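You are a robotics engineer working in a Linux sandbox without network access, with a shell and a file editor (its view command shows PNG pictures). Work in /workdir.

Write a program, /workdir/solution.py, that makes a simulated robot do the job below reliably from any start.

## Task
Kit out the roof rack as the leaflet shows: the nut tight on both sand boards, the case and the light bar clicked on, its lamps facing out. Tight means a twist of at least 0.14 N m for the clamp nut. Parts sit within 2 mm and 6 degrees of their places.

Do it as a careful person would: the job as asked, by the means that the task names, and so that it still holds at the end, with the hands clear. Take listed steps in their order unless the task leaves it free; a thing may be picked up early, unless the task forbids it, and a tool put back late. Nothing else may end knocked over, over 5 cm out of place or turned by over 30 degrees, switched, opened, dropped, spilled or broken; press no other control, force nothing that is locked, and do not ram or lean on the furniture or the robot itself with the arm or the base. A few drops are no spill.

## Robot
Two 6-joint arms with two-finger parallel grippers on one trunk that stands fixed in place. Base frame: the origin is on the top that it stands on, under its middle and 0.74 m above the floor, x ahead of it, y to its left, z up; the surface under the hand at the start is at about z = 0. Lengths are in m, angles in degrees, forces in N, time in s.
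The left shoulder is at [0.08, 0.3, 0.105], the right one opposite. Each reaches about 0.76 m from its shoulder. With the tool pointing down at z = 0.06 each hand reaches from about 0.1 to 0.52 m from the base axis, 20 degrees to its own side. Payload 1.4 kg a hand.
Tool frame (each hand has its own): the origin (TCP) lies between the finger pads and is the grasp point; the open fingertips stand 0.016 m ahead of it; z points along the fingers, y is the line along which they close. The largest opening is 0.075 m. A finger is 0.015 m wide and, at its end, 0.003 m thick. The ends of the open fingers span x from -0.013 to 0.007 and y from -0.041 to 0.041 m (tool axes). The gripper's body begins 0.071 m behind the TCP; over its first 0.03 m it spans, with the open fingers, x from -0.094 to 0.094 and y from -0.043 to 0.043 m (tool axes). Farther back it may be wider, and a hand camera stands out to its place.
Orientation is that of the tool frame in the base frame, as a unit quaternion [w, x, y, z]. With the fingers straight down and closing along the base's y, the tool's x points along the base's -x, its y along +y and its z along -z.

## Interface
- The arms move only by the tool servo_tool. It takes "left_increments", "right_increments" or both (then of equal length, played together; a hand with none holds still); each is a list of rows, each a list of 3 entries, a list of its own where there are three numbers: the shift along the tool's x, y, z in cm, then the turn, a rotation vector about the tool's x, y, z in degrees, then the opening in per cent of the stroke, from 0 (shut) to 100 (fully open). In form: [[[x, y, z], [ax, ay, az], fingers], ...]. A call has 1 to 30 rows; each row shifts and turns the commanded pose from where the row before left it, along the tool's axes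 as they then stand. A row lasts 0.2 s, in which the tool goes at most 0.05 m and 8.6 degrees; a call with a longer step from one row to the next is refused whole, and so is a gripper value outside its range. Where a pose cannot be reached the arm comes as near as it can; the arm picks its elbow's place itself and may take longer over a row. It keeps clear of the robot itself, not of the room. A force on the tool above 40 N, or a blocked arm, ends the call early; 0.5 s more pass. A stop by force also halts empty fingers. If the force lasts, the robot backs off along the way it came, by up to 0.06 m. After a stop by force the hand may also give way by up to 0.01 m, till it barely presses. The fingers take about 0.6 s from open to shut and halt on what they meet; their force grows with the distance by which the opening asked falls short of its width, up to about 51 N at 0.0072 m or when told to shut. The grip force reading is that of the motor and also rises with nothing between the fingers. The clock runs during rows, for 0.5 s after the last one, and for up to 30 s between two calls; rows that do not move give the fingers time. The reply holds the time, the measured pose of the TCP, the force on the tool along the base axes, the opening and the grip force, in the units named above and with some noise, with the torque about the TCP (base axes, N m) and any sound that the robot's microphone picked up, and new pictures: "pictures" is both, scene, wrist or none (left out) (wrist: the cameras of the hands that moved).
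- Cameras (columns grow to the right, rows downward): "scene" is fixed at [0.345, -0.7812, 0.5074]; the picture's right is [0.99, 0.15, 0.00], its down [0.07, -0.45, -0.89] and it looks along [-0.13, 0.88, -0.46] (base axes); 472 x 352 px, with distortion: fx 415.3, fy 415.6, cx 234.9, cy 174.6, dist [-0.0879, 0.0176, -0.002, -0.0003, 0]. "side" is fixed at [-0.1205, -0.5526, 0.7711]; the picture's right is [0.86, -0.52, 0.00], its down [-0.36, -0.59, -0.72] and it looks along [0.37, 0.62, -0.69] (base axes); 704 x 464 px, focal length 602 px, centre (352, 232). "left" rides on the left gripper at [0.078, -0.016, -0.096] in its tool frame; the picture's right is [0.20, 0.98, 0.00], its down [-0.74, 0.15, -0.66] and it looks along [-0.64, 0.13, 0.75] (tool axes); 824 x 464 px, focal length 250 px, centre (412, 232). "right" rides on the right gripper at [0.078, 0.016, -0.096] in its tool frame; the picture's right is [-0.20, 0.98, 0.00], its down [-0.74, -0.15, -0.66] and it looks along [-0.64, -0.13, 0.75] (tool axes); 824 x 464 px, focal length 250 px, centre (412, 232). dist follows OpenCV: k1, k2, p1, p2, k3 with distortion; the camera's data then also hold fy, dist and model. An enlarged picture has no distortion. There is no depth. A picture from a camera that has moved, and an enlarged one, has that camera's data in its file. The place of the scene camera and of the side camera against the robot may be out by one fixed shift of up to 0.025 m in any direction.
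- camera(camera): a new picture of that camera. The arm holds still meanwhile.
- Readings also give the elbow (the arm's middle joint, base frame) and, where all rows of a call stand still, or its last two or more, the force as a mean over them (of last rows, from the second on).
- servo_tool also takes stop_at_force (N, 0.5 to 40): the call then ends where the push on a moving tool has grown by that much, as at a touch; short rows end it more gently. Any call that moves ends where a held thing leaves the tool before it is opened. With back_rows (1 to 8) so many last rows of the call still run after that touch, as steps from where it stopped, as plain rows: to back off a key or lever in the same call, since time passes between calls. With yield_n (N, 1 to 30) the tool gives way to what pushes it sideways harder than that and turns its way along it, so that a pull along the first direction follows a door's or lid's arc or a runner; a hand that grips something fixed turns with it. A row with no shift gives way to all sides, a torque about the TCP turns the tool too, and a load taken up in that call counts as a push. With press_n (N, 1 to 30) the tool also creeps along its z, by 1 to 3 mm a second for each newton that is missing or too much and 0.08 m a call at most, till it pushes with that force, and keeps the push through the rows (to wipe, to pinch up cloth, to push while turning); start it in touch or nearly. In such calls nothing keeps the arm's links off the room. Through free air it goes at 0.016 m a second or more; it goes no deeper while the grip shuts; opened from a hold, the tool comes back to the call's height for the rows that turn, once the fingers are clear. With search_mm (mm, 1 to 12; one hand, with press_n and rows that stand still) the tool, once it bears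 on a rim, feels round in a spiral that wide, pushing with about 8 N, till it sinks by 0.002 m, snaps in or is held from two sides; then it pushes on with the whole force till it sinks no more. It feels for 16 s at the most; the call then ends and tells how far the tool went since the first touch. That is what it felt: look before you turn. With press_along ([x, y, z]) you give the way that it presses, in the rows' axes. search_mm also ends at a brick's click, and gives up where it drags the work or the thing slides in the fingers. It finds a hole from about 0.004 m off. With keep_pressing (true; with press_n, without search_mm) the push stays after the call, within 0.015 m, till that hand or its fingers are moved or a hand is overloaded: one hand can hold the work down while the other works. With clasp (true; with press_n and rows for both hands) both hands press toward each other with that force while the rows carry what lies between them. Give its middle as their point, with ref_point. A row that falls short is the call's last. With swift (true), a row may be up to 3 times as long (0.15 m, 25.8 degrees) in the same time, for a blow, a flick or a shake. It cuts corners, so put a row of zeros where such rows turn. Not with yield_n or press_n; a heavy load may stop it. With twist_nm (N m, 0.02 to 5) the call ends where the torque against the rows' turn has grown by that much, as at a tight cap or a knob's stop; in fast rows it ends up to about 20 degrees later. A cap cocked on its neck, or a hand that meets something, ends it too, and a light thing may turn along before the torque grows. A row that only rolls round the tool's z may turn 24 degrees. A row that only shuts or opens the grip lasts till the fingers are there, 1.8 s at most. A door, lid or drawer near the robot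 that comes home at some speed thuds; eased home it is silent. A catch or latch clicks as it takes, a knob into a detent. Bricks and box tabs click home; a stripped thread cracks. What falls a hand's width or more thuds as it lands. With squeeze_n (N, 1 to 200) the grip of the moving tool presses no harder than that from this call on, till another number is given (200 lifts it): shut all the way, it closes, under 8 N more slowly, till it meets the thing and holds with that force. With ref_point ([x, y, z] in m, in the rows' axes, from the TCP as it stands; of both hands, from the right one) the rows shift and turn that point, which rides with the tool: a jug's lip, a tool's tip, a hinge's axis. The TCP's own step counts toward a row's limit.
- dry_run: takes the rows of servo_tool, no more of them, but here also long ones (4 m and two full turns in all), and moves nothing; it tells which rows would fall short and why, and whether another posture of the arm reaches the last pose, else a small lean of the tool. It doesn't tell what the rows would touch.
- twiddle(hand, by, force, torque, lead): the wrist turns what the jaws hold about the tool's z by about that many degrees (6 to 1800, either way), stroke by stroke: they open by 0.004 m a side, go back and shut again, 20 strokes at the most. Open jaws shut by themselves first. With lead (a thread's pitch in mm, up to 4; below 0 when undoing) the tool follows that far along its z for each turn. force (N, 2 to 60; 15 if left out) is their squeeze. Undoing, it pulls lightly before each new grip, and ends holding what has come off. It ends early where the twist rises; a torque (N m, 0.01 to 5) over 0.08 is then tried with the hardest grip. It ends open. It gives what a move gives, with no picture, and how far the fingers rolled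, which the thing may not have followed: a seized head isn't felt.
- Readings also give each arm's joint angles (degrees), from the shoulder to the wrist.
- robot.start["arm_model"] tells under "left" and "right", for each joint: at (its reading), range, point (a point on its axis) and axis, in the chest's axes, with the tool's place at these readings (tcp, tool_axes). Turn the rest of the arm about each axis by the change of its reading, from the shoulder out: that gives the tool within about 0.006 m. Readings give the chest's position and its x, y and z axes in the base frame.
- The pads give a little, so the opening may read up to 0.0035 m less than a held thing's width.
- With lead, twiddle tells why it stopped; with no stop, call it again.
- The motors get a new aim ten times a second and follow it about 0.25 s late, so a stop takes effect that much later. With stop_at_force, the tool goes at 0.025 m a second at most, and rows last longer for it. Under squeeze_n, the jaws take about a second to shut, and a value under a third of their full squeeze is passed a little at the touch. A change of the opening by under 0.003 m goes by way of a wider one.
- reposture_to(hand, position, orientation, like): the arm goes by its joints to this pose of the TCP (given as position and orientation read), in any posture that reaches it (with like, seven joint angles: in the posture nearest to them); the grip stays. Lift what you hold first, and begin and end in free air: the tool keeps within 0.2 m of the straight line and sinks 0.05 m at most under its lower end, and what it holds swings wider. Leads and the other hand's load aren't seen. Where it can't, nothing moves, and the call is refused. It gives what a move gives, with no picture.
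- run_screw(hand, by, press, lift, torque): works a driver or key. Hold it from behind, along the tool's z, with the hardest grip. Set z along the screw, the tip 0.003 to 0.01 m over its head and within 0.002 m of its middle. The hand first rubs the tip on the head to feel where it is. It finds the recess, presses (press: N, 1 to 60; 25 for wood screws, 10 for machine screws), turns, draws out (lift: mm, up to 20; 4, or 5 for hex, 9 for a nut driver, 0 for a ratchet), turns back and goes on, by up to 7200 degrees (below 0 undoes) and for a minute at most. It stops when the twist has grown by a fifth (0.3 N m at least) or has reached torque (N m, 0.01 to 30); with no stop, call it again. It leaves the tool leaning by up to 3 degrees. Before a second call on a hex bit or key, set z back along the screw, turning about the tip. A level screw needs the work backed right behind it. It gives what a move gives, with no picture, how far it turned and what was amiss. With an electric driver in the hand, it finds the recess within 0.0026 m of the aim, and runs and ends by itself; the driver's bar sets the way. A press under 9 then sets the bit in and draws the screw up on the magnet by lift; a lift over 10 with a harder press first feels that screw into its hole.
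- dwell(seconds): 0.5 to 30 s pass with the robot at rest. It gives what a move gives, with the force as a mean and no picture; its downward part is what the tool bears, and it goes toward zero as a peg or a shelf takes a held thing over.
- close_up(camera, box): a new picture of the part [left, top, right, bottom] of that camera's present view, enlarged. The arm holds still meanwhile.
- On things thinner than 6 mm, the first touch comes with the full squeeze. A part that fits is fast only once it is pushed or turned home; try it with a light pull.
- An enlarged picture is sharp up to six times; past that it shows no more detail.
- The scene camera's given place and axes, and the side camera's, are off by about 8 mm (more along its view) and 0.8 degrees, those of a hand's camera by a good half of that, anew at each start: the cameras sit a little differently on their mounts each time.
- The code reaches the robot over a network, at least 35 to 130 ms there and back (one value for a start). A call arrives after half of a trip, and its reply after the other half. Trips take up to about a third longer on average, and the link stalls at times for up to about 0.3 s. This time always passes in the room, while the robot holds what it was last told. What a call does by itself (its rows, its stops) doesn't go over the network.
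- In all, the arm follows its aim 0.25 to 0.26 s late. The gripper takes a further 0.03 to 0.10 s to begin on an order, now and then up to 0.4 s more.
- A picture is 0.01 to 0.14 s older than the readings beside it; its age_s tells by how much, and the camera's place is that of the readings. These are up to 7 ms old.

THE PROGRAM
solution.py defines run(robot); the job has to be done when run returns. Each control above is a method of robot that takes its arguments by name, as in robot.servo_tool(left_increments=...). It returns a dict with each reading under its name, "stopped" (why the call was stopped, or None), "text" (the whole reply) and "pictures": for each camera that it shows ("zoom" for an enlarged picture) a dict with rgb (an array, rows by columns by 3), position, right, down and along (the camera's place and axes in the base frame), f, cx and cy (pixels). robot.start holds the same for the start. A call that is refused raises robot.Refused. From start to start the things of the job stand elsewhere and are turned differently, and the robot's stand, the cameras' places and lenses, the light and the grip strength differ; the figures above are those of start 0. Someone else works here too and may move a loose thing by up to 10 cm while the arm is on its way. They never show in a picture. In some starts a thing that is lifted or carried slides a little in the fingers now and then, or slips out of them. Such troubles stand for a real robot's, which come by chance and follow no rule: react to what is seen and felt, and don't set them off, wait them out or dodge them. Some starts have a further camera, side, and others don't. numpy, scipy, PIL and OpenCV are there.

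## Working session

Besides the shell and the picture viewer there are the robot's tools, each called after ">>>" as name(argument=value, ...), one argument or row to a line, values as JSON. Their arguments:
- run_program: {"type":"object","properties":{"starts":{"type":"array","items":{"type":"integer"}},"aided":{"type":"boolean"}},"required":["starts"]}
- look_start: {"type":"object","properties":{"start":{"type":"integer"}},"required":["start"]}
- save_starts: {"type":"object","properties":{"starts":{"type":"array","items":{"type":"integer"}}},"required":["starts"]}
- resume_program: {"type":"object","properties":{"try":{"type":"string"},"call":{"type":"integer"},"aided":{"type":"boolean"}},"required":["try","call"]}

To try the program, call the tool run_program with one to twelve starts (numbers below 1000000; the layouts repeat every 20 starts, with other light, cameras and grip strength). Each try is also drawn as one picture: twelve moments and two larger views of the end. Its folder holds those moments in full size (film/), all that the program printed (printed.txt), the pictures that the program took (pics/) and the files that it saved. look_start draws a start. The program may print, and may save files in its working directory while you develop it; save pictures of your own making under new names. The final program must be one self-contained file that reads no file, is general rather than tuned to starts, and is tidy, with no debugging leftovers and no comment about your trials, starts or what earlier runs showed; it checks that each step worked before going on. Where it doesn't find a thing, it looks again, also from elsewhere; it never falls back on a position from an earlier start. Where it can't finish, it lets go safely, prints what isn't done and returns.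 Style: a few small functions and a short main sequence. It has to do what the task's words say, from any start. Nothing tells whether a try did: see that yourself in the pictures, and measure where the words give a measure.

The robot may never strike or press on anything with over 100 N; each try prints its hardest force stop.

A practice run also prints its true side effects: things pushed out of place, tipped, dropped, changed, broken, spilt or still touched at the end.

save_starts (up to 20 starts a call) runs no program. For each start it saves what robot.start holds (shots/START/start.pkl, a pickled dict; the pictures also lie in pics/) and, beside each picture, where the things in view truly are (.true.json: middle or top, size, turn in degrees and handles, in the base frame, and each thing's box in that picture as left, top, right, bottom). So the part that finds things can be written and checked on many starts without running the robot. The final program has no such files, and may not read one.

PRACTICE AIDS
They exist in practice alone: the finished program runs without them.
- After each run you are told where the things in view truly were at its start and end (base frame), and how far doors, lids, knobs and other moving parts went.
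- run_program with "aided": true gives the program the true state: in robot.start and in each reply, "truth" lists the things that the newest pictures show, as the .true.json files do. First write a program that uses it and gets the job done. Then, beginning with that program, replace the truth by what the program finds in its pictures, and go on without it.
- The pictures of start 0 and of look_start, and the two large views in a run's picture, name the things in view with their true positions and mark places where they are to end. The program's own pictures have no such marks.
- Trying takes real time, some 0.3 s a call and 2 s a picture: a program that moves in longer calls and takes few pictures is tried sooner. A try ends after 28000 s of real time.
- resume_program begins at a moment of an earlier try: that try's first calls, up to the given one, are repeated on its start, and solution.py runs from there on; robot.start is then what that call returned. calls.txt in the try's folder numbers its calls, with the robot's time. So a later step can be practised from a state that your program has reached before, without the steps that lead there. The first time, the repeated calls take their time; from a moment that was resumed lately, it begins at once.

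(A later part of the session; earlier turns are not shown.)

```bash
cd /workdir && cat src/a_geom.py src/b_vision.py
```

```text
from collections import namedtuple
from functools import cache, cached_property
from itertools import islice, product, takewhile

import cv2
import numpy as np
from scipy.optimize import least_squares
from scipy.spatial.transform import Rotation

# Lengths are in mm and angles in degrees. A pose is a 4 x 4 matrix.

# ---------------------------------------------------------------- geometry


def pose(shift=(0, 0, 0), turn=(0, 0, 0)):
    T = np.eye(4)
    T[:3, :3], T[:3, 3] = cv2.Rodrigues(np.radians(turn))[0], shift
    return T


def rigid(axes, metres):
    T = np.eye(4)
    T[:3, :3], T[:3, 3] = Rotation.from_matrix(axes).as_matrix(), np.multiply(metres, 1000)
    return T


def upright(x, y, z=0, yaw=0):
    return pose((x, y, z), (0, 0, yaw))


def twist(T):
    """The shift and the turn of a pose, as six numbers."""
    return np.r_[T[:3, 3], np.degrees(Rotation.from_matrix(T[:3, :3]).as_rotvec())]


def inv(T):
    return np.linalg.inv(T)


def apply(T, points):
    return np.asarray(points, float) @ T[:3, :3].T + T[:3, 3]


def unit(v):
    return v / (np.linalg.norm(v, axis=-1, keepdims=True) + 1e-12)


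def dot(a, b):
    return (a * b).sum(-1)


def yaw_of(T):
    return np.degrees(np.arctan2(T[1, 0], T[0, 0]))


def tilt_of(T):
    return np.degrees(np.arccos(np.clip(T[2, 2], -1, 1)))


def apart(A, B):
    return np.linalg.norm(A[:2, 3] - B[:2, 3])


def wrap(angle, period=360):
    return (angle + period / 2) % period - period / 2


def rect(w, l, z, x=0, y=0):
    return np.array([(x + i * w / 2, y + j * l / 2, z) for i, j in ((-1, -1), (1, -1), (1, 1), (-1, 1))])


def panel(w, low, high, x, y):
    return np.array([(x - w / 2, y, low), (x + w / 2, y, low), (x + w / 2, y, high), (x - w / 2, y, high)])


def circle(d, z, x=0, y=0, n=24):
    a = np.arange(n) * 2 * np.pi / n
    r = d / (1 + np.cos(np.pi / n))
    return np.c_[x + r * np.cos(a), y + r * np.sin(a), np.full(n, z)]


# ------------------------------------------------------------ shape models

# A tone tells how the logarithm of red, green and blue rises into a surface.
LIGHT, DARK = (.4, .4, .4), (-.4, -.4, -.4)
RED, GREEN, BLUE, YELLOW = (1, -.5, -.5), (-1, 2, -1), (-1, 0, 1), (1, 1, -2)
ANY = (0, 0, 0)


class Shape:
    """Convex solids, which hide things, and points along the edges that a camera can find."""

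    def __init__(self, spacing=2.0):
        self.spacing = spacing
        self.solids, self.rings, self.rows = [], [], np.zeros((0, 17))

    def edge(self, a, b, face, other, tone, radius=0, owner=-1):
        n = max(1, int(np.linalg.norm(b - a) / self.spacing + .37))
        points = a + np.outer((np.arange(n) + .5) / n, b - a)
        rest = np.r_[unit(b - a), face, other, tone, radius, owner]
        self.rows = np.vstack([self.rows, np.c_[points, np.tile(rest, (n, 1))]])

    def solid(self, rings, tone=None, radius=0):
        """A solid through a stack of rings, grown by a radius; with a tone, its outline is sought."""
        rings = np.array(rings, float)
        middle, after = rings.mean((0, 1)), np.roll(rings, -1, 1)
        sides = unit(np.cross(after[1:] - rings[:-1], rings[1:] - after[:-1]))
        sides *= np.sign(dot(sides, rings[1:] - middle))[..., None]
        caps = [unit(np.cross(r, np.roll(r, -1, 0)).sum(0)) for r in (rings[0], rings[-1])]
        caps = [c * np.sign(c @ (r[0] - middle)) for c, r in zip(caps, (rings[0], rings[-1]))]
        bands = [np.broadcast_to(caps[0], sides[0].shape), *sides, np.broadcast_to(caps[1], sides[0].shape)]
        for i, j in np.ndindex(rings.shape[:2]) if tone else ():
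            style = tone, radius, len(self.solids)
            self.edge(rings[i, j], after[i, j], bands[i][j], bands[i + 1][j], *style)
            if i:
                self.edge(rings[i - 1, j], rings[i, j], bands[i][j - 1], bands[i][j], *style)
        normals, corners = np.vstack([*sides, caps]), rings.reshape(-1, 3)
        self.solids.append((normals, (normals @ corners.T).max(1) + radius, tone))
        self.rings.append(rings + radius * np.sign(rings - middle))
        return self

    def box(self, w, l, low, high, tone=None, radius=0, x=0, y=0):
        w, l = w - 2 * radius, l - 2 * radius
        return self.solid([rect(w, l, low + radius, x, y), rect(w, l, high - radius, x, y)], tone, radius)

    def post(self, d, low, high, tone=None, x=0, y=0, n=24):
        return self.solid([circle(d, low, x, y, n), circle(d, high, x, y, n)], tone)

    def patch(self, ring, tone, face=(0, 0, 1)):
        """The border of a flat patch on a face."""
        for a, b in zip(ring, np.roll(ring, -1, 0)):
            out = unit(np.cross(b - a, face))
            self.edge(a, b, face, out * np.sign(out @ (a - ring.mean(0))), tone)
        return self

    def hoop(self, d, z, way, tone):
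        """The upper (way 1) or lower (way -1) border of a band round a post."""
        ring = circle(d, z)
        for a, b in zip(ring, np.roll(ring, -1, 0)):
            self.edge(a, b, unit((a + b) * (1, 1, 0)), (0, 0, way), tone)
        return self

    @cached_property
    def skin(self):
        """Points all over the sides of the solids."""
        points = []
        for rings in self.rings:
            step = max(6, np.ptp(rings) / 14)
            for low, high in zip(rings, rings[1:]):
                for ring in np.linspace(low, high, 2 + int(np.abs(high - low).max() / step)):
                    points += [np.linspace(a, b, 1 + int(np.abs(b - a).max() / step), endpoint=False)
                               for a, b in zip(ring, np.roll(ring, -1, 0))]
        return np.vstack(points)

    @cached_property
    def bounds(self):
        corners = np.vstack([rings.reshape(-1, 3) for rings in self.rings])
        return np.array([corners.min(0), corners.max(0)])

    def distance(self, points, most=40):
        """How near the points come to the solids; below zero inside."""
        points = points[((points > self.bounds[0] - most) & (points < self.bounds[1] + most)).all(1)]
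        return min((points @ normals.T - offsets).max(1).min(initial=most) for normals, offsets, _ in self.solids)


def entry(solid, eye, points, margin=0):
    """Where the rays from the eye enter a solid, as a share of the way to the points."""
    normals, offsets, _ = solid
    rate = (points - eye) @ normals.T
    share = (offsets + margin - normals @ eye) / np.where(rate == 0, 1e-9, rate)
    enter, leave = np.where(rate < 0, share, 0).max(1), np.where(rate < 0, np.inf, share).min(1)
    return np.where(enter < leave, enter, np.inf)


# ------------------------------------------------------------------ vision

CELL = 2
TABLE_GRID = np.stack(np.broadcast_arrays(*np.ogrid[-130:680:CELL, -660:660:CELL], 15.), -1)
Fit = namedtuple("Fit", "pose share support")


class View:
    """A picture, the pose of its camera, and the shapes (with poses) that may hide things in it.

    In a lenient view an edge of the wrong tone counts too, though for less."""

    def __init__(self, picture, camera, screens=(), lenient=False):
        self.rgb = cv2.GaussianBlur(picture["rgb"].astype(np.float32), (0, 0), .6)
        self.log = np.log(self.rgb + 10)
        self.f, self.centre = picture["f"], np.array([picture["cx"], picture["cy"]]) - .5
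        self.size = np.array(self.rgb.shape[1::-1])
        self.camera, self.screens, self.lenient, self.slopes = camera, list(screens), lenient, {}

    def pixels(self, points):
        c = apply(inv(self.camera), points)
        return c[..., :2] / np.maximum(c[..., 2:], 1) * self.f + self.centre

    def shows(self, pixels, border=3):
        return ((pixels > border) & (pixels < self.size - 1 - border)).all(-1)

    def hidden(self, points, margin=1.5):
        hidden = np.zeros(len(points), bool)
        for shape, T in self.screens:
            eye, local = apply(inv(T), self.camera[:3, 3]), apply(inv(T), points)
            for solid in shape.solids:
                hidden |= entry(solid, eye, local, margin) < 1
        return hidden

    def tone_at(self, points, tone):
        return np.median(cv2.remap(self.log, np.float32([self.pixels(points)]), None, cv2.INTER_LINEAR) @ tone)

    def slope(self, tone, blur):
        """How a tone changes across the blurred picture."""
        if (tone, blur) not in self.slopes:
            level = cv2.GaussianBlur(self.log @ np.float32(tone if any(tone) else LIGHT), (0, 0), blur)
            self.slopes[tone, blur] = np.dstack(np.gradient(level)[::-1]) * 2.5 * blur
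        return self.slopes[tone, blur]

    def from_above(self):
        """The picture laid out on the table's grid, and the cells that it shows well."""
        pixels, coarse = self.pixels(TABLE_GRID), TABLE_GRID[1::3, 1::3]
        shown = self.shows(pixels[1::3, 1::3], 6) & (unit(coarse - self.camera[:3, 3])[..., 2] < -.5)
        shown[shown] = ~self.hidden(coarse[shown], 4)
        plan = cv2.remap(self.log, np.float32(pixels), None, cv2.INTER_LINEAR, borderMode=cv2.BORDER_REPLICATE)
        return plan, shown.repeat(3, 0).repeat(3, 1)


def blobs(plan, shown, tone, width, count):
    """The table's spots, narrower than the width, that stand out most in a tone: each as a pose along its length."""
    level, window = cv2.GaussianBlur(plan @ np.float32(tone), (0, 0), 1), np.ones((width // CELL | 1,) * 2)
    rise = np.where(shown, level - cv2.dilate(cv2.erode(np.where(shown, level, 99), window), window), 0)
    for _ in range(count):
        peak = rise.argmax()
        if rise.flat[peak] < .15:
            return
        labels = cv2.connectedComponents(np.uint8(rise > .6 * rise.flat[peak]))[1]
        blob = labels == labels.flat[peak]
        rise[cv2.dilate(np.uint8(blob), np.ones((9, 9))) > 0] = 0
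        (x, y), sides, yaw = cv2.minAreaRect(np.float32(TABLE_GRID[blob][:, :2]))
        yield upright(x, y, 0, yaw + 90 * (sides[1] > sides[0])), max(sides) + CELL


def rounds(plan, shown, radii, count):
    """The table's spots round which edges run at each of the radii."""
    slope = (np.dstack(np.gradient(plan.mean(2))) @ (1, 1j)) ** 2
    slope /= np.abs(slope) + .0015
    ray, level = np.indices((15, 15)).transpose(1, 2, 0) @ (CELL, CELL * 1j) - CELL * (7 + 7j), shown
    for radius in radii:
        band = np.exp(-.5 * (np.abs(ray) - radius) ** 2)
        ring = band / band.sum() * np.exp(2j * np.angle(ray))
        level = np.minimum(level, cv2.filter2D(slope.real, -1, ring.real) + cv2.filter2D(slope.imag, -1, ring.imag))
    for _ in range(count):
        x, y, _ = TABLE_GRID.reshape(-1, 3)[level.argmax()]
        level[np.hypot(TABLE_GRID[..., 0] - x, TABLE_GRID[..., 1] - y) < 15] = 0
        yield upright(x, y)


class Outline:
    """The points of a shape's edges that a view shows with the shape at pose T."""

    def __init__(self, view, shape, T):
        eye, rows = apply(inv(T), view.camera[:3, 3]), shape.rows
        front, other = (dot(rows[:, :3] - eye, rows[:, k:k + 3]) < 0 for k in (6, 9))
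        index = np.flatnonzero(np.where(rows[:, 16] < 0, front, front != other))
        point, along, face, other, tone, radius, owner = np.split(rows[index], [3, 6, 9, 12, 15, 16], 1)
        across = np.cross(along, unit(point - eye))
        out = unit(across) * np.sign(dot(across, other + face * (owner >= 0)))[:, None]
        point = point + radius * out
        probe = point + .5 * np.where(owner < 0, face, out)
        keep = view.shows(view.pixels(apply(T, point))) & ~view.hidden(apply(T, probe))
        for i, solid in enumerate(shape.solids):
            share = entry(solid, eye, probe)
            alike = (owner[:, 0] >= 0) & (solid[2] is None or (tone == solid[2]).all(1))
            keep &= (owner[:, 0] == i) | (share > 1) & ~(alike & np.isfinite(share))
        self.view, self.index, self.tone = view, index[keep], tone[keep]
        self.point, self.out = apply(T, point[keep]), out[keep] @ T[:3, :3].T
        flat = self.out @ view.camera[:3, :2]
        self.pixel, self.normal = view.pixels(self.point), unit(flat)
        self.gain = view.f / apply(inv(view.camera), self.point)[:, 2] / np.linalg.norm(flat, axis=1)
        self.weight = np.linalg.norm(across[keep], axis=1) ** 2

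    def slopes(self, frame):
        """How far each point moves along its normal, in pixels, with shifts and turns in a frame."""
        point, out = apply(inv(frame), self.point), self.out @ frame[:3, :3]
        return self.gain[:, None] * np.c_[out, np.radians(np.cross(point, out))]

    def crossings(self, reach):
        """Along each point's normal: the offsets of the picture's edges, and how well each suits."""
        steps, side = np.arange(-reach - 2, reach + 3), self.normal[:, ::-1] * (1, -1)
        grid = self.pixel[:, None] + steps[:, None] * self.normal[:, None]
        rgb = np.mean([cv2.remap(self.view.rgb, np.float32(grid + k * side[:, None]), None, cv2.INTER_LINEAR,
                                 borderMode=cv2.BORDER_REPLICATE) for k in (-1.5, 0, 1.5)], 0)
        sharp = np.linalg.norm(rgb[:, 2:] - rgb[:, :-2], axis=2)
        before, here, after = sharp[:, :-2], sharp[:, 1:-1], sharp[:, 2:]
        rise = np.log(rgb[:, :-4] + 10) - np.log(rgb[:, 4:] + 10)
        step, contrast = dot(rise, self.tone[:, None]), np.abs(rise).mean(2) * 2
        step = np.where(self.tone.any(1)[:, None], np.maximum(step, np.minimum(contrast, .13 * self.view.lenient)), contrast)
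        suit = np.maximum(step - .04, 0) / (np.abs(step) + .2) * ((here >= before) & (here > after))
        return steps[2:-2] + np.clip((after - before) / (4 * here - 2 * before - 2 * after + 1e-6), -.5, .5), suit


def search(view, shape, T, spread, frame, tries=400):
    """Of many poses spread round T in a frame, the one whose outline best follows the blurred picture."""
    line = Outline(view, shape, T)
    if len(line.point) < 8:
        return T, 0
    pick = np.arange(0, len(line.point), 1 + len(line.point) // 120)
    points, tones, normals, weights = apply(inv(frame), line.point[pick]), line.tone[pick], line.normal[pick], line.weight[pick]
    span = min(np.median(np.linalg.norm(line.slopes(frame) * spread, axis=1)) / 2.5, np.ptp(line.pixel) / 8)
    random, best = np.random.default_rng(0), np.zeros((1, 6))
    for shrink in (1, .4, .15):
        moves = np.vstack([best, best[random.integers(len(best), size=tries)]
                           + random.normal(size=(tries, 6)) * spread * shrink])
        turns = Rotation.from_rotvec(np.radians(moves[:, 3:])).as_matrix()
        pixels = view.pixels(apply(frame, points @ turns.transpose(0, 2, 1) + moves[:, None, :3]))
        u, v = np.moveaxis(np.clip(pixels.round(), 0, view.size - 1).astype(int), 2, 0)
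        blur, score = 2 ** round(np.log2(np.clip(span * shrink ** .6, 1, 8))), 0
        for tone in {tuple(t) for t in tones}:
            own = (tones == tone).all(1)
            slope = view.slope(tone, blur)[v[:, own], u[:, own]]
            step = -dot(slope, normals[own])
            step = (step if any(tone) else np.abs(step)) * view.shows(pixels[:, own], 0)
            score = score + step / (np.linalg.norm(slope, axis=2) + .2) @ weights[own]
        score = score / weights.sum() - .004 * ((moves / spread) ** 2).sum(1)
        best = moves[np.argsort(-score)[:8]]
    return frame @ pose(best[0, :3], best[0, 3:]) @ inv(frame) @ T, score.max()


def refine(view, shape, T, prior, spread, frame, reaches=(8, 4, 2)):
    """Fits a pose to a view's edges, held to the prior by its spread in a frame.

    The fit tells the share of the outline that lies on fitting edges, and how many points do."""
    firmness = np.diag(1 / np.square(spread))
    for reach in reaches:
        line = Outline(view, shape, T)
        if len(line.point) < 8:
            return Fit(T, 0, 0)
        J, (offsets, suit) = line.slopes(frame), line.crossings(reach + 1)
        move, strayed, each = np.zeros(6), twist(inv(frame) @ T @ inv(prior) @ frame), np.arange(len(J))
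        for width in reach * np.array([.8, .6, .45, .35, .3]):
            misses = offsets - (J @ move)[:, None]
            best = (suit * np.exp(-.5 * (misses / (width + .5)) ** 2)).argmax(1)
            miss, found = misses[each, best], suit[each, best]
            w = line.weight * found / (1 + (miss / width) ** 2) ** 2 / (1 + width ** 2)
            move += np.linalg.solve(J.T * w @ J + firmness, J.T @ (w * miss) - firmness @ (strayed + move))
        T = frame @ pose(move[:3], move[3:]) @ inv(frame) @ T
    support = line.weight @ ((np.abs(miss) < 1.2) & (found > .15))
    return Fit(T, support / line.weight.sum(), support)


def match(view, shape, guesses, spread, frame=None, tries=1000, restarts=0):
    """The best fit of a shape near any of the guesses; the spread counts in a frame, or about the guess.

    While no fit is good, it starts again from scattered poses."""
    starts, random, spread = [], np.random.default_rng(0), np.array(spread)
    for guess in guesses:
        about = upright(*guess[:3, 3]) if frame is None else frame
        starts.append((*search(view, shape, guess, spread, about, tries), guess, about))
    starts.sort(key=lambda start: -start[1])
    best = max((refine(view, shape, T, guess, spread, about) for T, _, guess, about in starts[:3]), key=evidence)
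    for k in range(restarts):
        _, _, guess, about = starts[k % len(starts)]
        if k < len(starts):
            fit = refine(view, shape, guess, guess, spread, about, (4, 3, 2))
        elif best.share < max(.93 - k / 60, .76):
            T = about @ pose(*(random.normal(size=6) * spread * min(k / 20, 1.3)).reshape(2, 3)) @ inv(about) @ guess
            T = search(view, shape, T, spread / 4, about, 100)[0] if k % 2 else T
            fit = refine(view, shape, T, guess, spread, about, (12, 6, 3, 2))
        best = max(best, fit, key=evidence)
    return best


def evidence(fit):
    """The points on fitting edges less those that are not."""
    return fit.support * (2 - 1 / max(fit.share, .01))
```

```bash
cd /workdir && cat src/c_models.py src/d_arm.py
```

```text
# ------------------------------------------------------- the robot's shapes


@cache
def fingers(width):
    shape = Shape()
    for side in (1, -1):
        rings = [[(x, side * (width / 2 + y), z) for x, y in ((6, inner), (6, outer), (back, thin), (back, inner))]
                 for z, back, inner, outer, thin in ((15.7, -6, 0, 2.8, 2), (-10.2, -28.7, .75, 7.4, 3),
                                                     (-52, -66.9, 3.55, 24.9, 5))]
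        shape.solid(rings[:2], DARK).solid(rings[1:], DARK)
    shape.rows = shape.rows[shape.rows[:, 2] > -40]
    return shape.box(110, 50 + width, -71, -52, x=-39).box(100, 100, -130, -71, x=-25)


WRIST = Shape().box(45, 50, -140, -85, x=82).post(165, -240, -135, x=-44, n=12)
TRUNK = (Shape().post(100, 0, 40, n=12).post(76, 0, 100, n=12).post(90, 0, 150, None, 60, 300, 12)
         .post(90, 0, 150, None, 60, -300, 12).solid([circle(50, 90, n=8), circle(56, 500, -150, n=8)]))

# -------------------------------------------------------- the job's shapes
# The rack's frame: on the table under the stud, with y towards the light bar and x across the deck.

DECK = 30
WELLS = (24.2, 42.2, -8, -114), (24.2, 42.2, 36, -114), (39.2, 51.2, 78, -56)
PEGS = (78, 3), (78, 47), (0, 91.7), (84, 91.7)


def rack_shape(slats):
    shape = Shape(2.5)
    for w, l, x, y in WELLS:
        shape.patch(rect(w, l, 39.6, x, y), LIGHT).patch(rect(w - 6.2, l - 6.2, 38, x, y), DARK)
        shape.box(w, l, DECK, 37.5, x=x, y=y)
    shape.patch(circle(21.4, 42, 89.7, -118), LIGHT).patch(circle(14.6, 40.4, 89.7, -118), DARK)
    shape.post(21.5, DECK, 38, None, 89.7, -118, 8)
    for y, top, spot in ((-38, 48, 2.6), (0, 57, 4.1), (38, 48, 2.6)):
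        shape.patch(rect(23.8, 11.9, 34, 0, y), LIGHT).box(25, 13, DECK, 33.9, y=y)
        shape.patch(circle(spot, top, 0, y, 8), LIGHT).post(7, 34, top - 1, y=y, n=8)
    for x, y in PEGS:
        shape.patch(circle(3.2, 33.8, x, y, 8), LIGHT)
    shape.spacing = 8
    for x in 42 + 11.38 * np.arange(-6, 7) if slats else ():
        for side in (1, -1):
            ends = np.array([(x + 1.22 * side, y, 29.4) for y in (-135, 95)])
            shape.edge(*ends, (0, 0, 1), (side, 0, 0), DARK)
    shape.spacing = 4
    shape.box(162.1, 252.7, 23.8, 29.3, DARK, x=42, y=-19.5).box(176.2, 285, 1, 7.2, YELLOW, x=42.3, y=-22)
    shape.box(150, 240, 8, 26, x=42, y=-20).box(162, 5, 38, 43, x=42, y=-143.5)
    return shape.box(5, 215, 38, 43, x=-36.5, y=-38).box(5, 215, 38, 43, x=120.5, y=-38)


def board_shape():
    shape = Shape().box(111.9, 31.7, 0, 6, RED, .5)
    for x in (-38, 0, 38):
        shape.patch(circle(6.9, 6, x, 0, 12), DARK)
    return shape


def nut_shape():
    shape = Shape(1.5).solid([circle(19.55, .6), circle(19.55, 11.2)], ANY)
    return shape.patch(circle(18.8, 12), ANY).patch(circle(8.7, 12, n=16), ANY)


def bar_shape():
    shape = Shape().box(128, 15.5, 0, 20.3, DARK)
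    y, z, upward = shape.rows[:, [1, 2, 5]].T
    shape.rows = shape.rows[(y < 7.5) | (z < 1) | (np.abs(upward) > .9)]
    return shape.box(122, 2, 6, 17, y=8).patch(rect(122.8, 5.3, 20.9, 0, 5.7), YELLOW)


def case_shape():
    shape = Shape().box(70.1, 44.1, 0, 22, YELLOW, .8).box(71.9, 45.8, 22, 30.5, YELLOW, 2.7)
    for x, y in ((-20, -23), (20, -23), (-20, 23), (20, 23)):
        shape.patch(panel(6, 15.4, 27.6, x, y), DARK, (0, np.sign(y), 0))
    return shape


def cool_box_shape():
    shape = Shape(1.5).box(42.6, 30.8, 0, 27, BLUE, .5).box(45, 33, 25.4, 32.3, LIGHT, 2.2)
    for x in (-11, 11):
        shape.patch(panel(6.2, 19.5, 28.5, x, -16.6), DARK, (0, -1, 0))
    return shape


def can_shape(tone):
    side = (-15.75, 1.4), (15.75, 1.4), (15.75, 33.3), (7.15, 38.7), (-15.75, 38.7)
    shape = Shape(1.5).solid([[(x, y, z) for x, z in side] for y in (-6.9, 6.9)], tone, 1.4)
    cap = [apply(pose((14.9, 0, 40.9), (0, 33, 0)), circle(6.8, z, n=16)) for z in (-4.7, 0)]
    return shape.box(22, 15, 39, 47.5, x=-5).solid(cap, DARK)


def extinguisher_shape():
    shape = Shape(1.5).solid([circle(d, z) for d, z in ((13, 0), (14, .7), (14, 30.1), (12.2, 34), (6, 36.5))], RED)
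    shape.rows = shape.rows[np.abs(shape.rows[:, 2] - 20) > 7.5]
    shape.hoop(14, 14.2, 1, RED).hoop(14, 25.9, -1, RED).post(5.6, 35, 41.5, n=8)
    return shape.box(9.7, 2.2, 43.2, 44.6, DARK, x=2)


def leaflet_shape():
    face = np.array([(0, -210, 1), (0, 210, 1), (134, 210, 265), (134, -210, 265)])
    shape = Shape(8).solid([rect(190, 416, 0, 97), rect(2, 416, 260, 135)])
    return shape.patch(face, LIGHT, unit(np.array([-265, 0, 134])))


RACK_ROUGH, RACK, LEAFLET = rack_shape(False), rack_shape(True), leaflet_shape()
BOARD_REST = Shape().box(132, 100, 0, 5).box(46, 100, 5, 12)
TABLE = Shape().box(3000, 3000, -100, 0)


class Part:
    """A part of the kit. In its own frame it stands on z = 0 with its length along x.

    place: its pose on the rack; turns: the other yaws at which it looks the same;
    entry: how far above its place it meets its mount; press: the force that seats it, if it needs one;
    grips: for each way to hold it, the yaw of the hand, the width and the height of the fingertips."""

    def __init__(self, name, shape, tones, place, turns, entry, press, grips, thread=0):
        self.name, self.shape, self.tones, self.place, self.turns = name, shape, tones, upright(*place), turns
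        self.entry, self.press, self.grips, self.thread = entry, press, grips, thread
        self.size, self.leans = np.ptp(shape.bounds, axis=0), (0, -15, 15, -30, 30) if tones else (0,)
        self.doubts = (0,) if len(turns) > 1 else (0, 180) if self.size[0] > 25 else range(0, 360, 45)
        self.over = shape.bounds[1, 2] - grips[0][2] + 7
        self.rests, self.mistaken, self.pose, self.done = [np.eye(4)], [], None, False


def kit():
    """The parts in the leaflet's order."""
    any_way = range(0, 360, 30)
    boards = [Part(f"{nth} sand board", board_shape(), [RED], (0, 0, z, 90), (0, 180), 57 - z, 6, [(0, 31.7, .8)])
              for nth, z in (("first", 34), ("second", 40))]
    for board in boards:
        board.rests.insert(0, upright(0, 0, 14))
    return boards + [
        Part("clamp nut", nut_shape(), [], (0, 0, 46, 0), any_way, 11, 5,
             [(yaw, 19.5, 2.5) for yaw in any_way[:6]], 5.5),
        Part("light bar", bar_shape(), [YELLOW, DARK], (42, 91.7, DECK, 0), (0,), 4, 20, [(0, 16, 6)]),
        Part("cargo case", case_shape(), [YELLOW], (78, 25, DECK, 90), (0, 180), 4, 20, [(0, 45.8, 13)]),
        Part("cool box", cool_box_shape(), [BLUE, LIGHT], (78, -56, DECK, -90), (0,), 10, 5, [(0, 33, 16), (90, 45, 16)]),
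        Part("green jerry can", can_shape(GREEN), [GREEN], (36, -114, DECK, 90), (0,), 10, 5, [(0, 16.6, 20)]),
        Part("red jerry can", can_shape(RED), [RED], (-8, -114, DECK, 90), (0,), 10, 5, [(0, 16.6, 20)]),
        Part("extinguisher", extinguisher_shape(), [RED], (89.7, -118, DECK, -90), (0,), 12, 5,
             [(yaw, 14, 17) for yaw in any_way[:6]])]


# -------------------------------------------------------------------- arms

DOWN = pose(turn=(0, 180, 0))
STROKE = 75
MOVING = [0, 1, 3, 4, 5, 6]
BACK_OFF = np.array([1.2, -1.3, -1.5, 2, .8, 1])


class Trouble(Exception):
    """A step did not work."""


def raised(T, height):
    return pose((0, 0, height)) @ T


def backed(T, distance):
    return T @ pose((0, 0, -distance))


def camera_pose(picture):
    return rigid(np.transpose([picture[axis] for axis in ("right", "down", "along")]), picture["position"])


class Arm:
    """One arm with its gripper and camera. Its poses are true ones: the readings with the joints' offsets."""

    def __init__(self, robot, side):
        self.robot, self.side, self.opening, self.held = robot, side, STROKE, None
        model, chest = robot.start["arm_model"][side], robot.start["chest position"]
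        self.zero, self.limits, points, axes = (np.array(model[k])[MOVING] for k in ("at", "range", "point", "axis"))
        self.points, self.axes, self.offsets = (points + chest) * 1000, unit(axes), np.zeros(6)
        self.at_zero = rigid(np.transpose(model["tool_axes"]), np.add(model["tcp"], chest))
        self.base, self.inward = self.points[0, :2], -np.sign(self.points[0, 1])
        self.take(robot.start)
        self.picture = robot.start["pictures"][side]
        self.given_mount = inv(self.tool) @ camera_pose(self.picture)
        view, here = View(self.picture, self.given_mount), np.eye(4)
        self.mount = inv(match(view, fingers(STROKE), [here], (5, 4, 5, .4, .4, .4), here).pose) @ self.given_mount

    def take(self, reply):
        """Keeps a reply's readings."""
        read = {key[len(self.side) + 1:]: value for key, value in reply.items() if key.startswith(self.side)}
        tool = rigid(Rotation.from_quat(np.roll(read["orientation"], -1)).as_matrix(), read["position"])
        self.joints = self.converge(tool, np.array(read["joint angles"])[MOVING])[0]
        self.reply, self.width = reply, read["width"] * 1000
        return reply

    @property
    def tool(self):
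        return self.pose_at(self.joints)

    def pose_at(self, joints):
        return self.forward(joints + self.offsets)[0]

    def forward(self, joints):
        """The tool's pose at these joint angles, and how it moves with each of them."""
        T, points, axes = np.eye(4), np.zeros((6, 3)), np.zeros((6, 3))
        for i, (point, axis) in enumerate(zip(self.points, self.axes)):
            points[i], axes[i] = apply(T, point), T[:3, :3] @ axis
            turn = pose(turn=axis * (joints[i] - self.zero[i]))
            turn[:3, 3] = point - turn[:3, :3] @ point
            T = T @ turn
        T = T @ self.at_zero
        return T, np.c_[np.radians(np.cross(axes, T[:3, 3] - points)), axes].T

    def converge(self, T, joints):
        for _ in range(15):
            now, slopes = self.forward(joints)
            error = np.r_[T[:3, 3] - now[:3, 3], twist(T @ inv(now))[3:]]
            if np.abs(error).max() < .01:
                return joints, True
            step = np.linalg.solve(slopes.T @ slopes + 1e-3 * np.eye(6), slopes.T @ error)
            joints = joints + step * min(1, 30 / np.abs(step).max())
        return joints, False

    def bearing(self, T):
        return np.degrees(np.arctan2(*(T[:2, 3] - self.base)[::-1]))

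    def slack(self, joints):
        """How far the joints are from their limits."""
        return min((joints - self.limits[:, 0]).min(), (self.limits[:, 1] - joints).min())

    def solve(self, T, margin=3):
        """The joint readings for a pose of the tool; None if it is out of reach."""
        swing, roll = self.bearing(T), wrap(yaw_of(T @ DOWN) - self.bearing(T))
        if np.linalg.norm(backed(T, 250)[:2, 3] - self.base) > 540:
            return None
        joints, reached = self.converge(T, np.r_[swing * self.axes[0, 2], self.zero[1:5], roll * self.axes[5, 2]])
        return joints - self.offsets if reached and self.slack(joints - self.offsets) > margin else None

    def polar(self, bearing, radius, z, roll=0, lean=0):
        """A pose of the tool about the arm's base; the bearing and the roll count inward."""
        swing = upright(*self.base, 0, bearing * self.inward)
        return swing @ pose((radius, 0, z), (0, -lean, 0)) @ upright(0, 0, 0, roll * self.inward) @ DOWN

    def path(self, stations, stride, start):
        """Joint angles in small steps from a start through the stations."""
        path = []
        for before, after in zip((start, *stations), stations):
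            move = twist(inv(self.pose_at(before)) @ self.pose_at(after))
            size = max(np.abs(after - before).max(), np.linalg.norm(move[3:]), np.linalg.norm(move[:3]) / 5)
            path += list(np.linspace(before, after, 2 + int(size / stride))[1:])
        return path

    def servo(self, rows, **options):
        """Plays rows of shifts and turns, and tells why the arm was stopped, if it was."""
        rows = [[list(row[:3] / 10), list(row[3:]), 100 * self.opening / STROKE] for row in rows]
        for i in range(0, len(rows), 30):
            if self.take(self.robot.servo_tool(**{self.side + "_increments": rows[i:i + 30]}, **options))["stopped"]:
                break
        if self.held and self.width < 5:
            name, self.held = self.held.part.name, None
            raise Trouble(f"the {name} slipped out of the fingers")
        return self.reply["stopped"]

    def move(self, stations, stride=8, start=None):
        """Moves the command as from the start, by default the present joints, through the stations."""
        if any(joints is None for joints in stations):
            raise Trouble("a pose is out of reach")
        start, rows = self.joints if start is None else start, []
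        poses = [self.forward(joints)[0] for joints in (start, *self.path(stations, stride, start))]
        for before, after in zip(poses, poses[1:]):
            move = twist(inv(before) @ after)
            pieces = 1 + int(max(np.linalg.norm(move[:3]) / 49, np.linalg.norm(move[3:]) / 8.5))
            rows += [move / pieces] * pieces
        if stopped := self.servo(rows):
            raise Trouble(f"the {self.side} arm was stopped: {stopped}")

    def line(self, T):
        """Stations along the straight way to a pose, as far as the arm reaches."""
        move = twist(inv(self.tool) @ T)
        shares = np.linspace(0, 1, 2 + int(np.linalg.norm(move[:3]) / 15))[1:]
        stations = (self.solve(self.tool @ pose(move[:3] * share, move[3:] * share), .3) for share in shares)
        return list(takewhile(lambda joints: joints is not None, stations)) or [None]

    def withdraw(self, T):
        """Goes straight to a pose above, making up for what the joints' friction holds back."""
        for _ in range(2):
            if T[2, 3] - self.tool[2, 3] > 9:
                self.move(self.line(T), 3)

    def settle(self, T, tolerance):
        """Brings the tool over a pose, coming down the same way each time so that the joints' friction acts alike."""
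        goal = self.solve(T, .3)
        if goal is None:
            raise Trouble("a pose is out of reach")
        back = np.clip(goal + BACK_OFF, *(self.limits + (.3, -.3)).T)
        for trust in (1, 1, .6, .5, .4, .4):
            self.move([back, back, goal], 1.5, goal + trust * (self.joints - goal))
            if np.linalg.norm((self.tool - T)[:3, 3] * (1, 1, .3)) < tolerance:
                break

    def grip(self, opening):
        self.opening = min(opening, STROKE)
        self.servo([np.zeros(6)] * 3)

    def shoot(self, points=None):
        """A new picture; with points, enlarged to the part of the view that holds them."""
        if points is None:
            return self.shot(self.robot.camera(camera=self.side)["pictures"][self.side])
        whole = View(self.picture, self.tool @ self.mount)
        pixels = np.clip(whole.pixels(points), 0, whole.size)
        half = whole.size / 2 * np.clip(((np.ptp(pixels, axis=0) + 20) / whole.size).max(), .2, 1)
        middle = np.clip((pixels.min(0) + pixels.max(0)) / 2, half, whole.size - half)
        box = [int(edge) for edge in (*middle - half, *middle + half)]
        return self.shot(self.robot.close_up(camera=self.side, box=box)["pictures"]["zoom"])

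    def shot(self, picture):
        self.joints = self.converge(camera_pose(picture) @ inv(self.given_mount), self.joints)[0]
        return Shot(self, self.joints, round(self.width), picture)


class Shot:
    """A picture with the state of the arm that took it."""

    def __init__(self, arm, joints, width, picture):
        self.arm, self.joints, self.width, self.picture = arm, joints, width, picture

    @property
    def tool(self):
        return self.arm.pose_at(self.joints)

    def view(self, screens=(), lenient=False):
        return View(self.picture, self.tool @ self.arm.mount, [(fingers(self.width), self.tool), *screens], lenient)
```

```bash
cd /workdir && cat src/e_scene.py src/f_plan.py
```

```text
# --------------------------------------------------------------- the scene

ARM_ERROR = np.array([.7, .7, .7, 2.5, 2.5, 2.5])


class Scene:
    """What is known of the table: the rack, the leaflets and the parts."""

    def __init__(self, arms):
        self.arms, self.parts = arms, kit()
        self.rack, self.leaflets, self.fixtures, self.sightings, self.room = None, [], [], [], 0

    def things(self, but=None):
        """The shapes that stand on the table, with their poses."""
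        things = [(part.shape, part.pose) for part in self.parts if part.pose is not None]
        things += [(LEAFLET, T) for T in self.leaflets] + [(TRUNK, np.eye(4))]
        things += [(RACK, self.rack)] if self.rack is not None else []
        return [thing for thing in things if thing[0] is not but]

    def nearest_arm(self, T):
        return min(self.arms, key=lambda arm: np.linalg.norm(T[:2, 3] - arm.base))

    def find_rack(self, shots):
        """Takes the darkest area of the deck's size for the rack, and fits it in each picture."""
        if self.rack is None:
            dark = 0
            for plan, shown in (shot.view(self.things()).from_above() for shot in shots):
                dark += shown * np.sign(np.percentile(plan.mean(2)[shown], 80) - .55 - plan.mean(2))
            deck = cv2.blur(np.clip(dark, -1, 1), (252 // CELL, 162 // CELL)) - (TABLE_GRID[..., 0] < 120)
            guess = upright(*TABLE_GRID.reshape(-1, 3)[deck.argmax(), :2] - (42, -20))
        else:
            guess = self.rack
        for shot in shots:
            guesses = [guess @ upright(0, 0, 0, yaw) for yaw in (0, -8, 8)]
            view, frame = shot.view(self.things(RACK)), upright(*shot.tool[:3, 3])
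            fit = match(view, RACK_ROUGH, guesses, (9, 9, 6, 2.5, 2.5, 4), frame, 1500)
            if fit.share > .7 and fit.support > 200:
                self.sightings.append((shot.arm, shot.joints, inv(shot.tool) @ fit.pose))
        if self.sightings:
            self.calibrate(guess)

    def calibrate(self, guess):
        """Fits the rack's place and the joints' offsets to all sightings of the rack."""
        def misfit(x):
            rack, offsets = upright(*x[:2], 0, x[2]), dict(zip(self.arms, x[3:].reshape(2, 6)))
            misses = [twist(inv(arm.forward(joints + offsets[arm])[0]) @ rack @ inv(seen)) / (1.5, 1.5, 1.5, .5, .5, .5)
                      for arm, joints, seen in self.sightings]
            return np.r_[np.ravel(misses), x[3:] / np.tile(ARM_ERROR, 2)]

        x = least_squares(misfit, np.r_[guess[:2, 3], yaw_of(guess), np.zeros(12)], loss="soft_l1", f_scale=2).x
        self.rack = upright(*x[:2], 0, x[2])
        for arm, offsets in zip(self.arms, x[3:].reshape(2, 6)):
            arm.offsets = offsets

    def find_leaflets(self, shots):
        """Fits leaning sheets along the back of the table."""
        guesses = [self.rack @ upright(215, y) for y in range(-150, 800, 90)]
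        fits = [match(view, LEAFLET, guesses, (20, 35, 3, 1, 1, 4), tries=500)
                for view in (shot.view([(RACK, self.rack)]) for shot in shots)]
        for fit in sorted(fits, key=evidence, reverse=True):
            if evidence(fit) > 20 and all(apart(fit.pose, other) > 380 for other in self.leaflets):
                self.leaflets.append(upright(*fit.pose[:2, 3], 0, yaw_of(fit.pose)))

    def spot(self, shots, parts):
        """Gives each of the parts the best of its fits in the pictures, and notes where the table is bare."""
        fits = {part: [] for part in parts}
        for part in parts:
            part.pose = None
        for shot in shots:
            view = shot.view(self.things())
            plan, shown = view.from_above()
            edges = cv2.morphologyEx(cv2.medianBlur(plan, 5), cv2.MORPH_GRADIENT, np.ones((3, 3))).max(2) > .2
            self.room = np.maximum(self.room, CELL * cv2.distanceTransform(np.uint8(shown & ~edges), cv2.DIST_L2, 3))
            for part in parts:
                fits[part] += candidates(part, view, plan, shown)
        for part in parts:
            for fit in sorted(fits[part], key=evidence, reverse=True):
                if self.vacant(fit.pose) and all(apart(fit.pose, T) > 20 for T in part.mistaken):
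                    part.pose = fit.pose
                    break

    def bare_spots(self, part):
        """Poses at which a part has room to stand, the nearest first."""
        cells = TABLE_GRID[::18, ::18][self.room[::18, ::18] > 25]
        spots = [upright(x, y, 0, yaw) for x, y, _ in cells if 150 < x < 480 and abs(y) < 560 for yaw in range(0, 360, 60)]
        for spot in sorted(spots, key=lambda spot: apart(spot, part.pose)):
            skin = apply(spot, part.shape.skin)
            room = self.room[tuple(((skin - TABLE_GRID[0, 0])[:, :2] // CELL).astype(int).T)].min()
            if room > 12 and all(shape.distance(apply(inv(T), skin)) > 15 for shape, T in self.things(part.shape)):
                yield spot

    def vacant(self, at):
        return all(part.shape.distance(apply(inv(part.pose), [at[:3, 3]])) > 14
                   for part in self.parts if part.pose is not None and not part.done)


def candidates(part, view, plan, shown):
    """A part's fair fits at the picture's blobs of its tones; without tones, at grey rings."""
    length, width, height = part.size
    yaws = range(0, 360 // len(part.turns), 180 if length > 100 else 45) if length > 25 else [0]
    spots = [at for tone in part.tones for at, extent in blobs(plan, shown, tone, int(width + height + 12), 3)
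             if .4 * length < extent < 1.3 * length + 2 * height]
    for at in spots if part.tones else rounds(plan, shown, (9.5, 4.3), 4):
        guesses = [at @ upright(0, 0, 0, yaw) @ rest for rest in part.rests for yaw in yaws]
        fit = match(view, part.shape, guesses, (7, 7, 2, 1, 1, 14), tries=300)
        if fit.share > .78 and (part.tones or view.tone_at(apply(fit.pose, circle(14, 12)), YELLOW) < .9):
            yield fit


# ---------------------------------------------------------------- planning

CARRY, TIP = 135, 15.7
PARK = -50, 200, 200, 0, 15
WIDE, NARROW = 22, 8
Plan = namedtuple("Plan", "score arm grasp width goal")
Held = namedtuple("Held", "part pose")


def clearance(things, tool, opening, held=None):
    """How near the hand and its load come to the things."""
    points = [fingers(round(opening)).skin, WRIST.skin] + ([apply(held.pose, held.part.shape.skin)] if held else [])
    return min(shape.distance(apply(inv(T) @ tool, np.vstack(points))) for shape, T in things)


def ascent(arm, T):
    """Stations from a pose up to the carrying height, leaning and drawing in where the arm falls short."""
    stations, give, radial = [], 0, upright(*T[:3, 3], arm.bearing(T))
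    for rise in np.arange(0, max(CARRY - T[2, 3], 0) + 15, 20):
        for give in range(give, 90, 3):
            joints = arm.solve(radial @ pose((-give, 0, rise), (0, -give / 2, 0)) @ inv(radial) @ T, .3)
            if joints is not None:
                stations.append(joints)
                break
    return stations


def travel(scene, arm, T):
    """Takes the tool up, over everything and down to a pose, with the other arm out of the way."""
    for other in scene.arms:
        if other is not arm and apart(other.tool, other.polar(*PARK)) > 40:
            cross(scene, other, other.polar(*PARK))
    cross(scene, arm, T)


def cross(scene, arm, T):
    up, down, things = ascent(arm, arm.tool) or [arm.joints], ascent(arm, T)[::-1], scene.things()
    if not down:
        raise Trouble("a pose is out of reach")
    ends = [(arm.bearing(E) * arm.inward, wrap(yaw_of(E @ DOWN) - arm.bearing(E)) * arm.inward) for E in (arm.tool, T)]
    detours = [[]] + [[arm.solve(arm.polar(bearing, radius, z, np.clip(roll, -105, 105), 12)) for bearing, roll in ends]
                      for radius, z in ((300, 170), (240, 190), (170, 190))]
    routes = [[up[-1], *detour, down[0]] for detour in detours if all(joints is not None for joints in detour)]
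    margins = [min(22, *(clearance(things, arm.pose_at(joints), arm.width, arm.held)
                         for joints in arm.path(route[1:], 10, route[0]))) for route in routes]
    arm.move(up[1:] + routes[np.argmax(margins)][1:] + down[1:])


def outlook(scene, arm, target, distance, rolls):
    """A pose of the tool that points at a target from a distance, as upright as can be, with the earliest roll."""
    bearing, radius = arm.bearing(target) * arm.inward, np.linalg.norm(target[:2, 3] - arm.base)
    for lean, roll in product((0, 15, 30, 45), rolls):
        T = backed(arm.polar(bearing, radius, target[2, 3], roll, lean), distance)
        if arm.solve(T, 4) is not None and clearance(scene.things(), T, STROKE) > 15:
            return T
    return None


def ways_to_hold(arms, part):
    for arm, (yaw, width, height), flip, lean in product(arms, part.grips, (0, 180), part.leans):
        tips = upright(0, 0, height + 6 * abs(np.sin(np.radians(lean))), yaw + flip) @ pose(turn=(0, lean, 0))
        yield Plan(0, arm, backed(tips @ DOWN, TIP), width, None)


def rated(scene, part, plans, at, setting):
    """The plans whose hand can take a part from a pose or set it there; the best keep far from things and limits."""
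    things, kept = scene.things(part.shape), []
    for plan in plans:
        T = at @ plan.grasp
        ends = T, raised(T, 32) if setting else backed(T, part.over)
        stations = list(takewhile(lambda joints: joints is not None, map(plan.arm.solve, ends)))
        if len(stations) == 2:
            clear = min(clearance(things, end, plan.width + (NARROW if setting else WIDE)) for end in ends)
            strain = tilt_of(T @ DOWN) / 12 + (stations[0][5] / 100) ** 2
            score = min(clear, 7) + min(18, *map(plan.arm.slack, stations)) / 3 - strain
            kept += [plan._replace(score=plan.score + score, goal=at if setting else plan.goal)] * int(clear > 1)
    return kept


def best_of(plans):
    return max(plans, key=lambda plan: plan.score, default=Plan(-np.inf, *[None] * 4))


def plan_move(scene, part, goals):
    """The best way to take a part to one of the goals, or else to a bare spot from which it can be taken there."""
    ways = list(ways_to_hold(scene.arms, part))
    picks = rated(scene, part, ways, part.pose, False)
    best = best_of(plan for goal in goals for plan in rated(scene, part, picks, goal, True))
    if best.score > 12 or not picks:
        return best
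    placings = [plan for goal in goals for plan in rated(scene, part, ways, goal, True)]
    for tried, spot in enumerate(islice(scene.bare_spots(part), 150)):
        if best.score > 16 - tried / 10:
            break
        first, second = best_of(rated(scene, part, picks, spot, True)), best_of(rated(scene, part, placings, spot, False))
        best = best_of([best, first._replace(score=min(first.score, second.score) - 6)])
    return best
```

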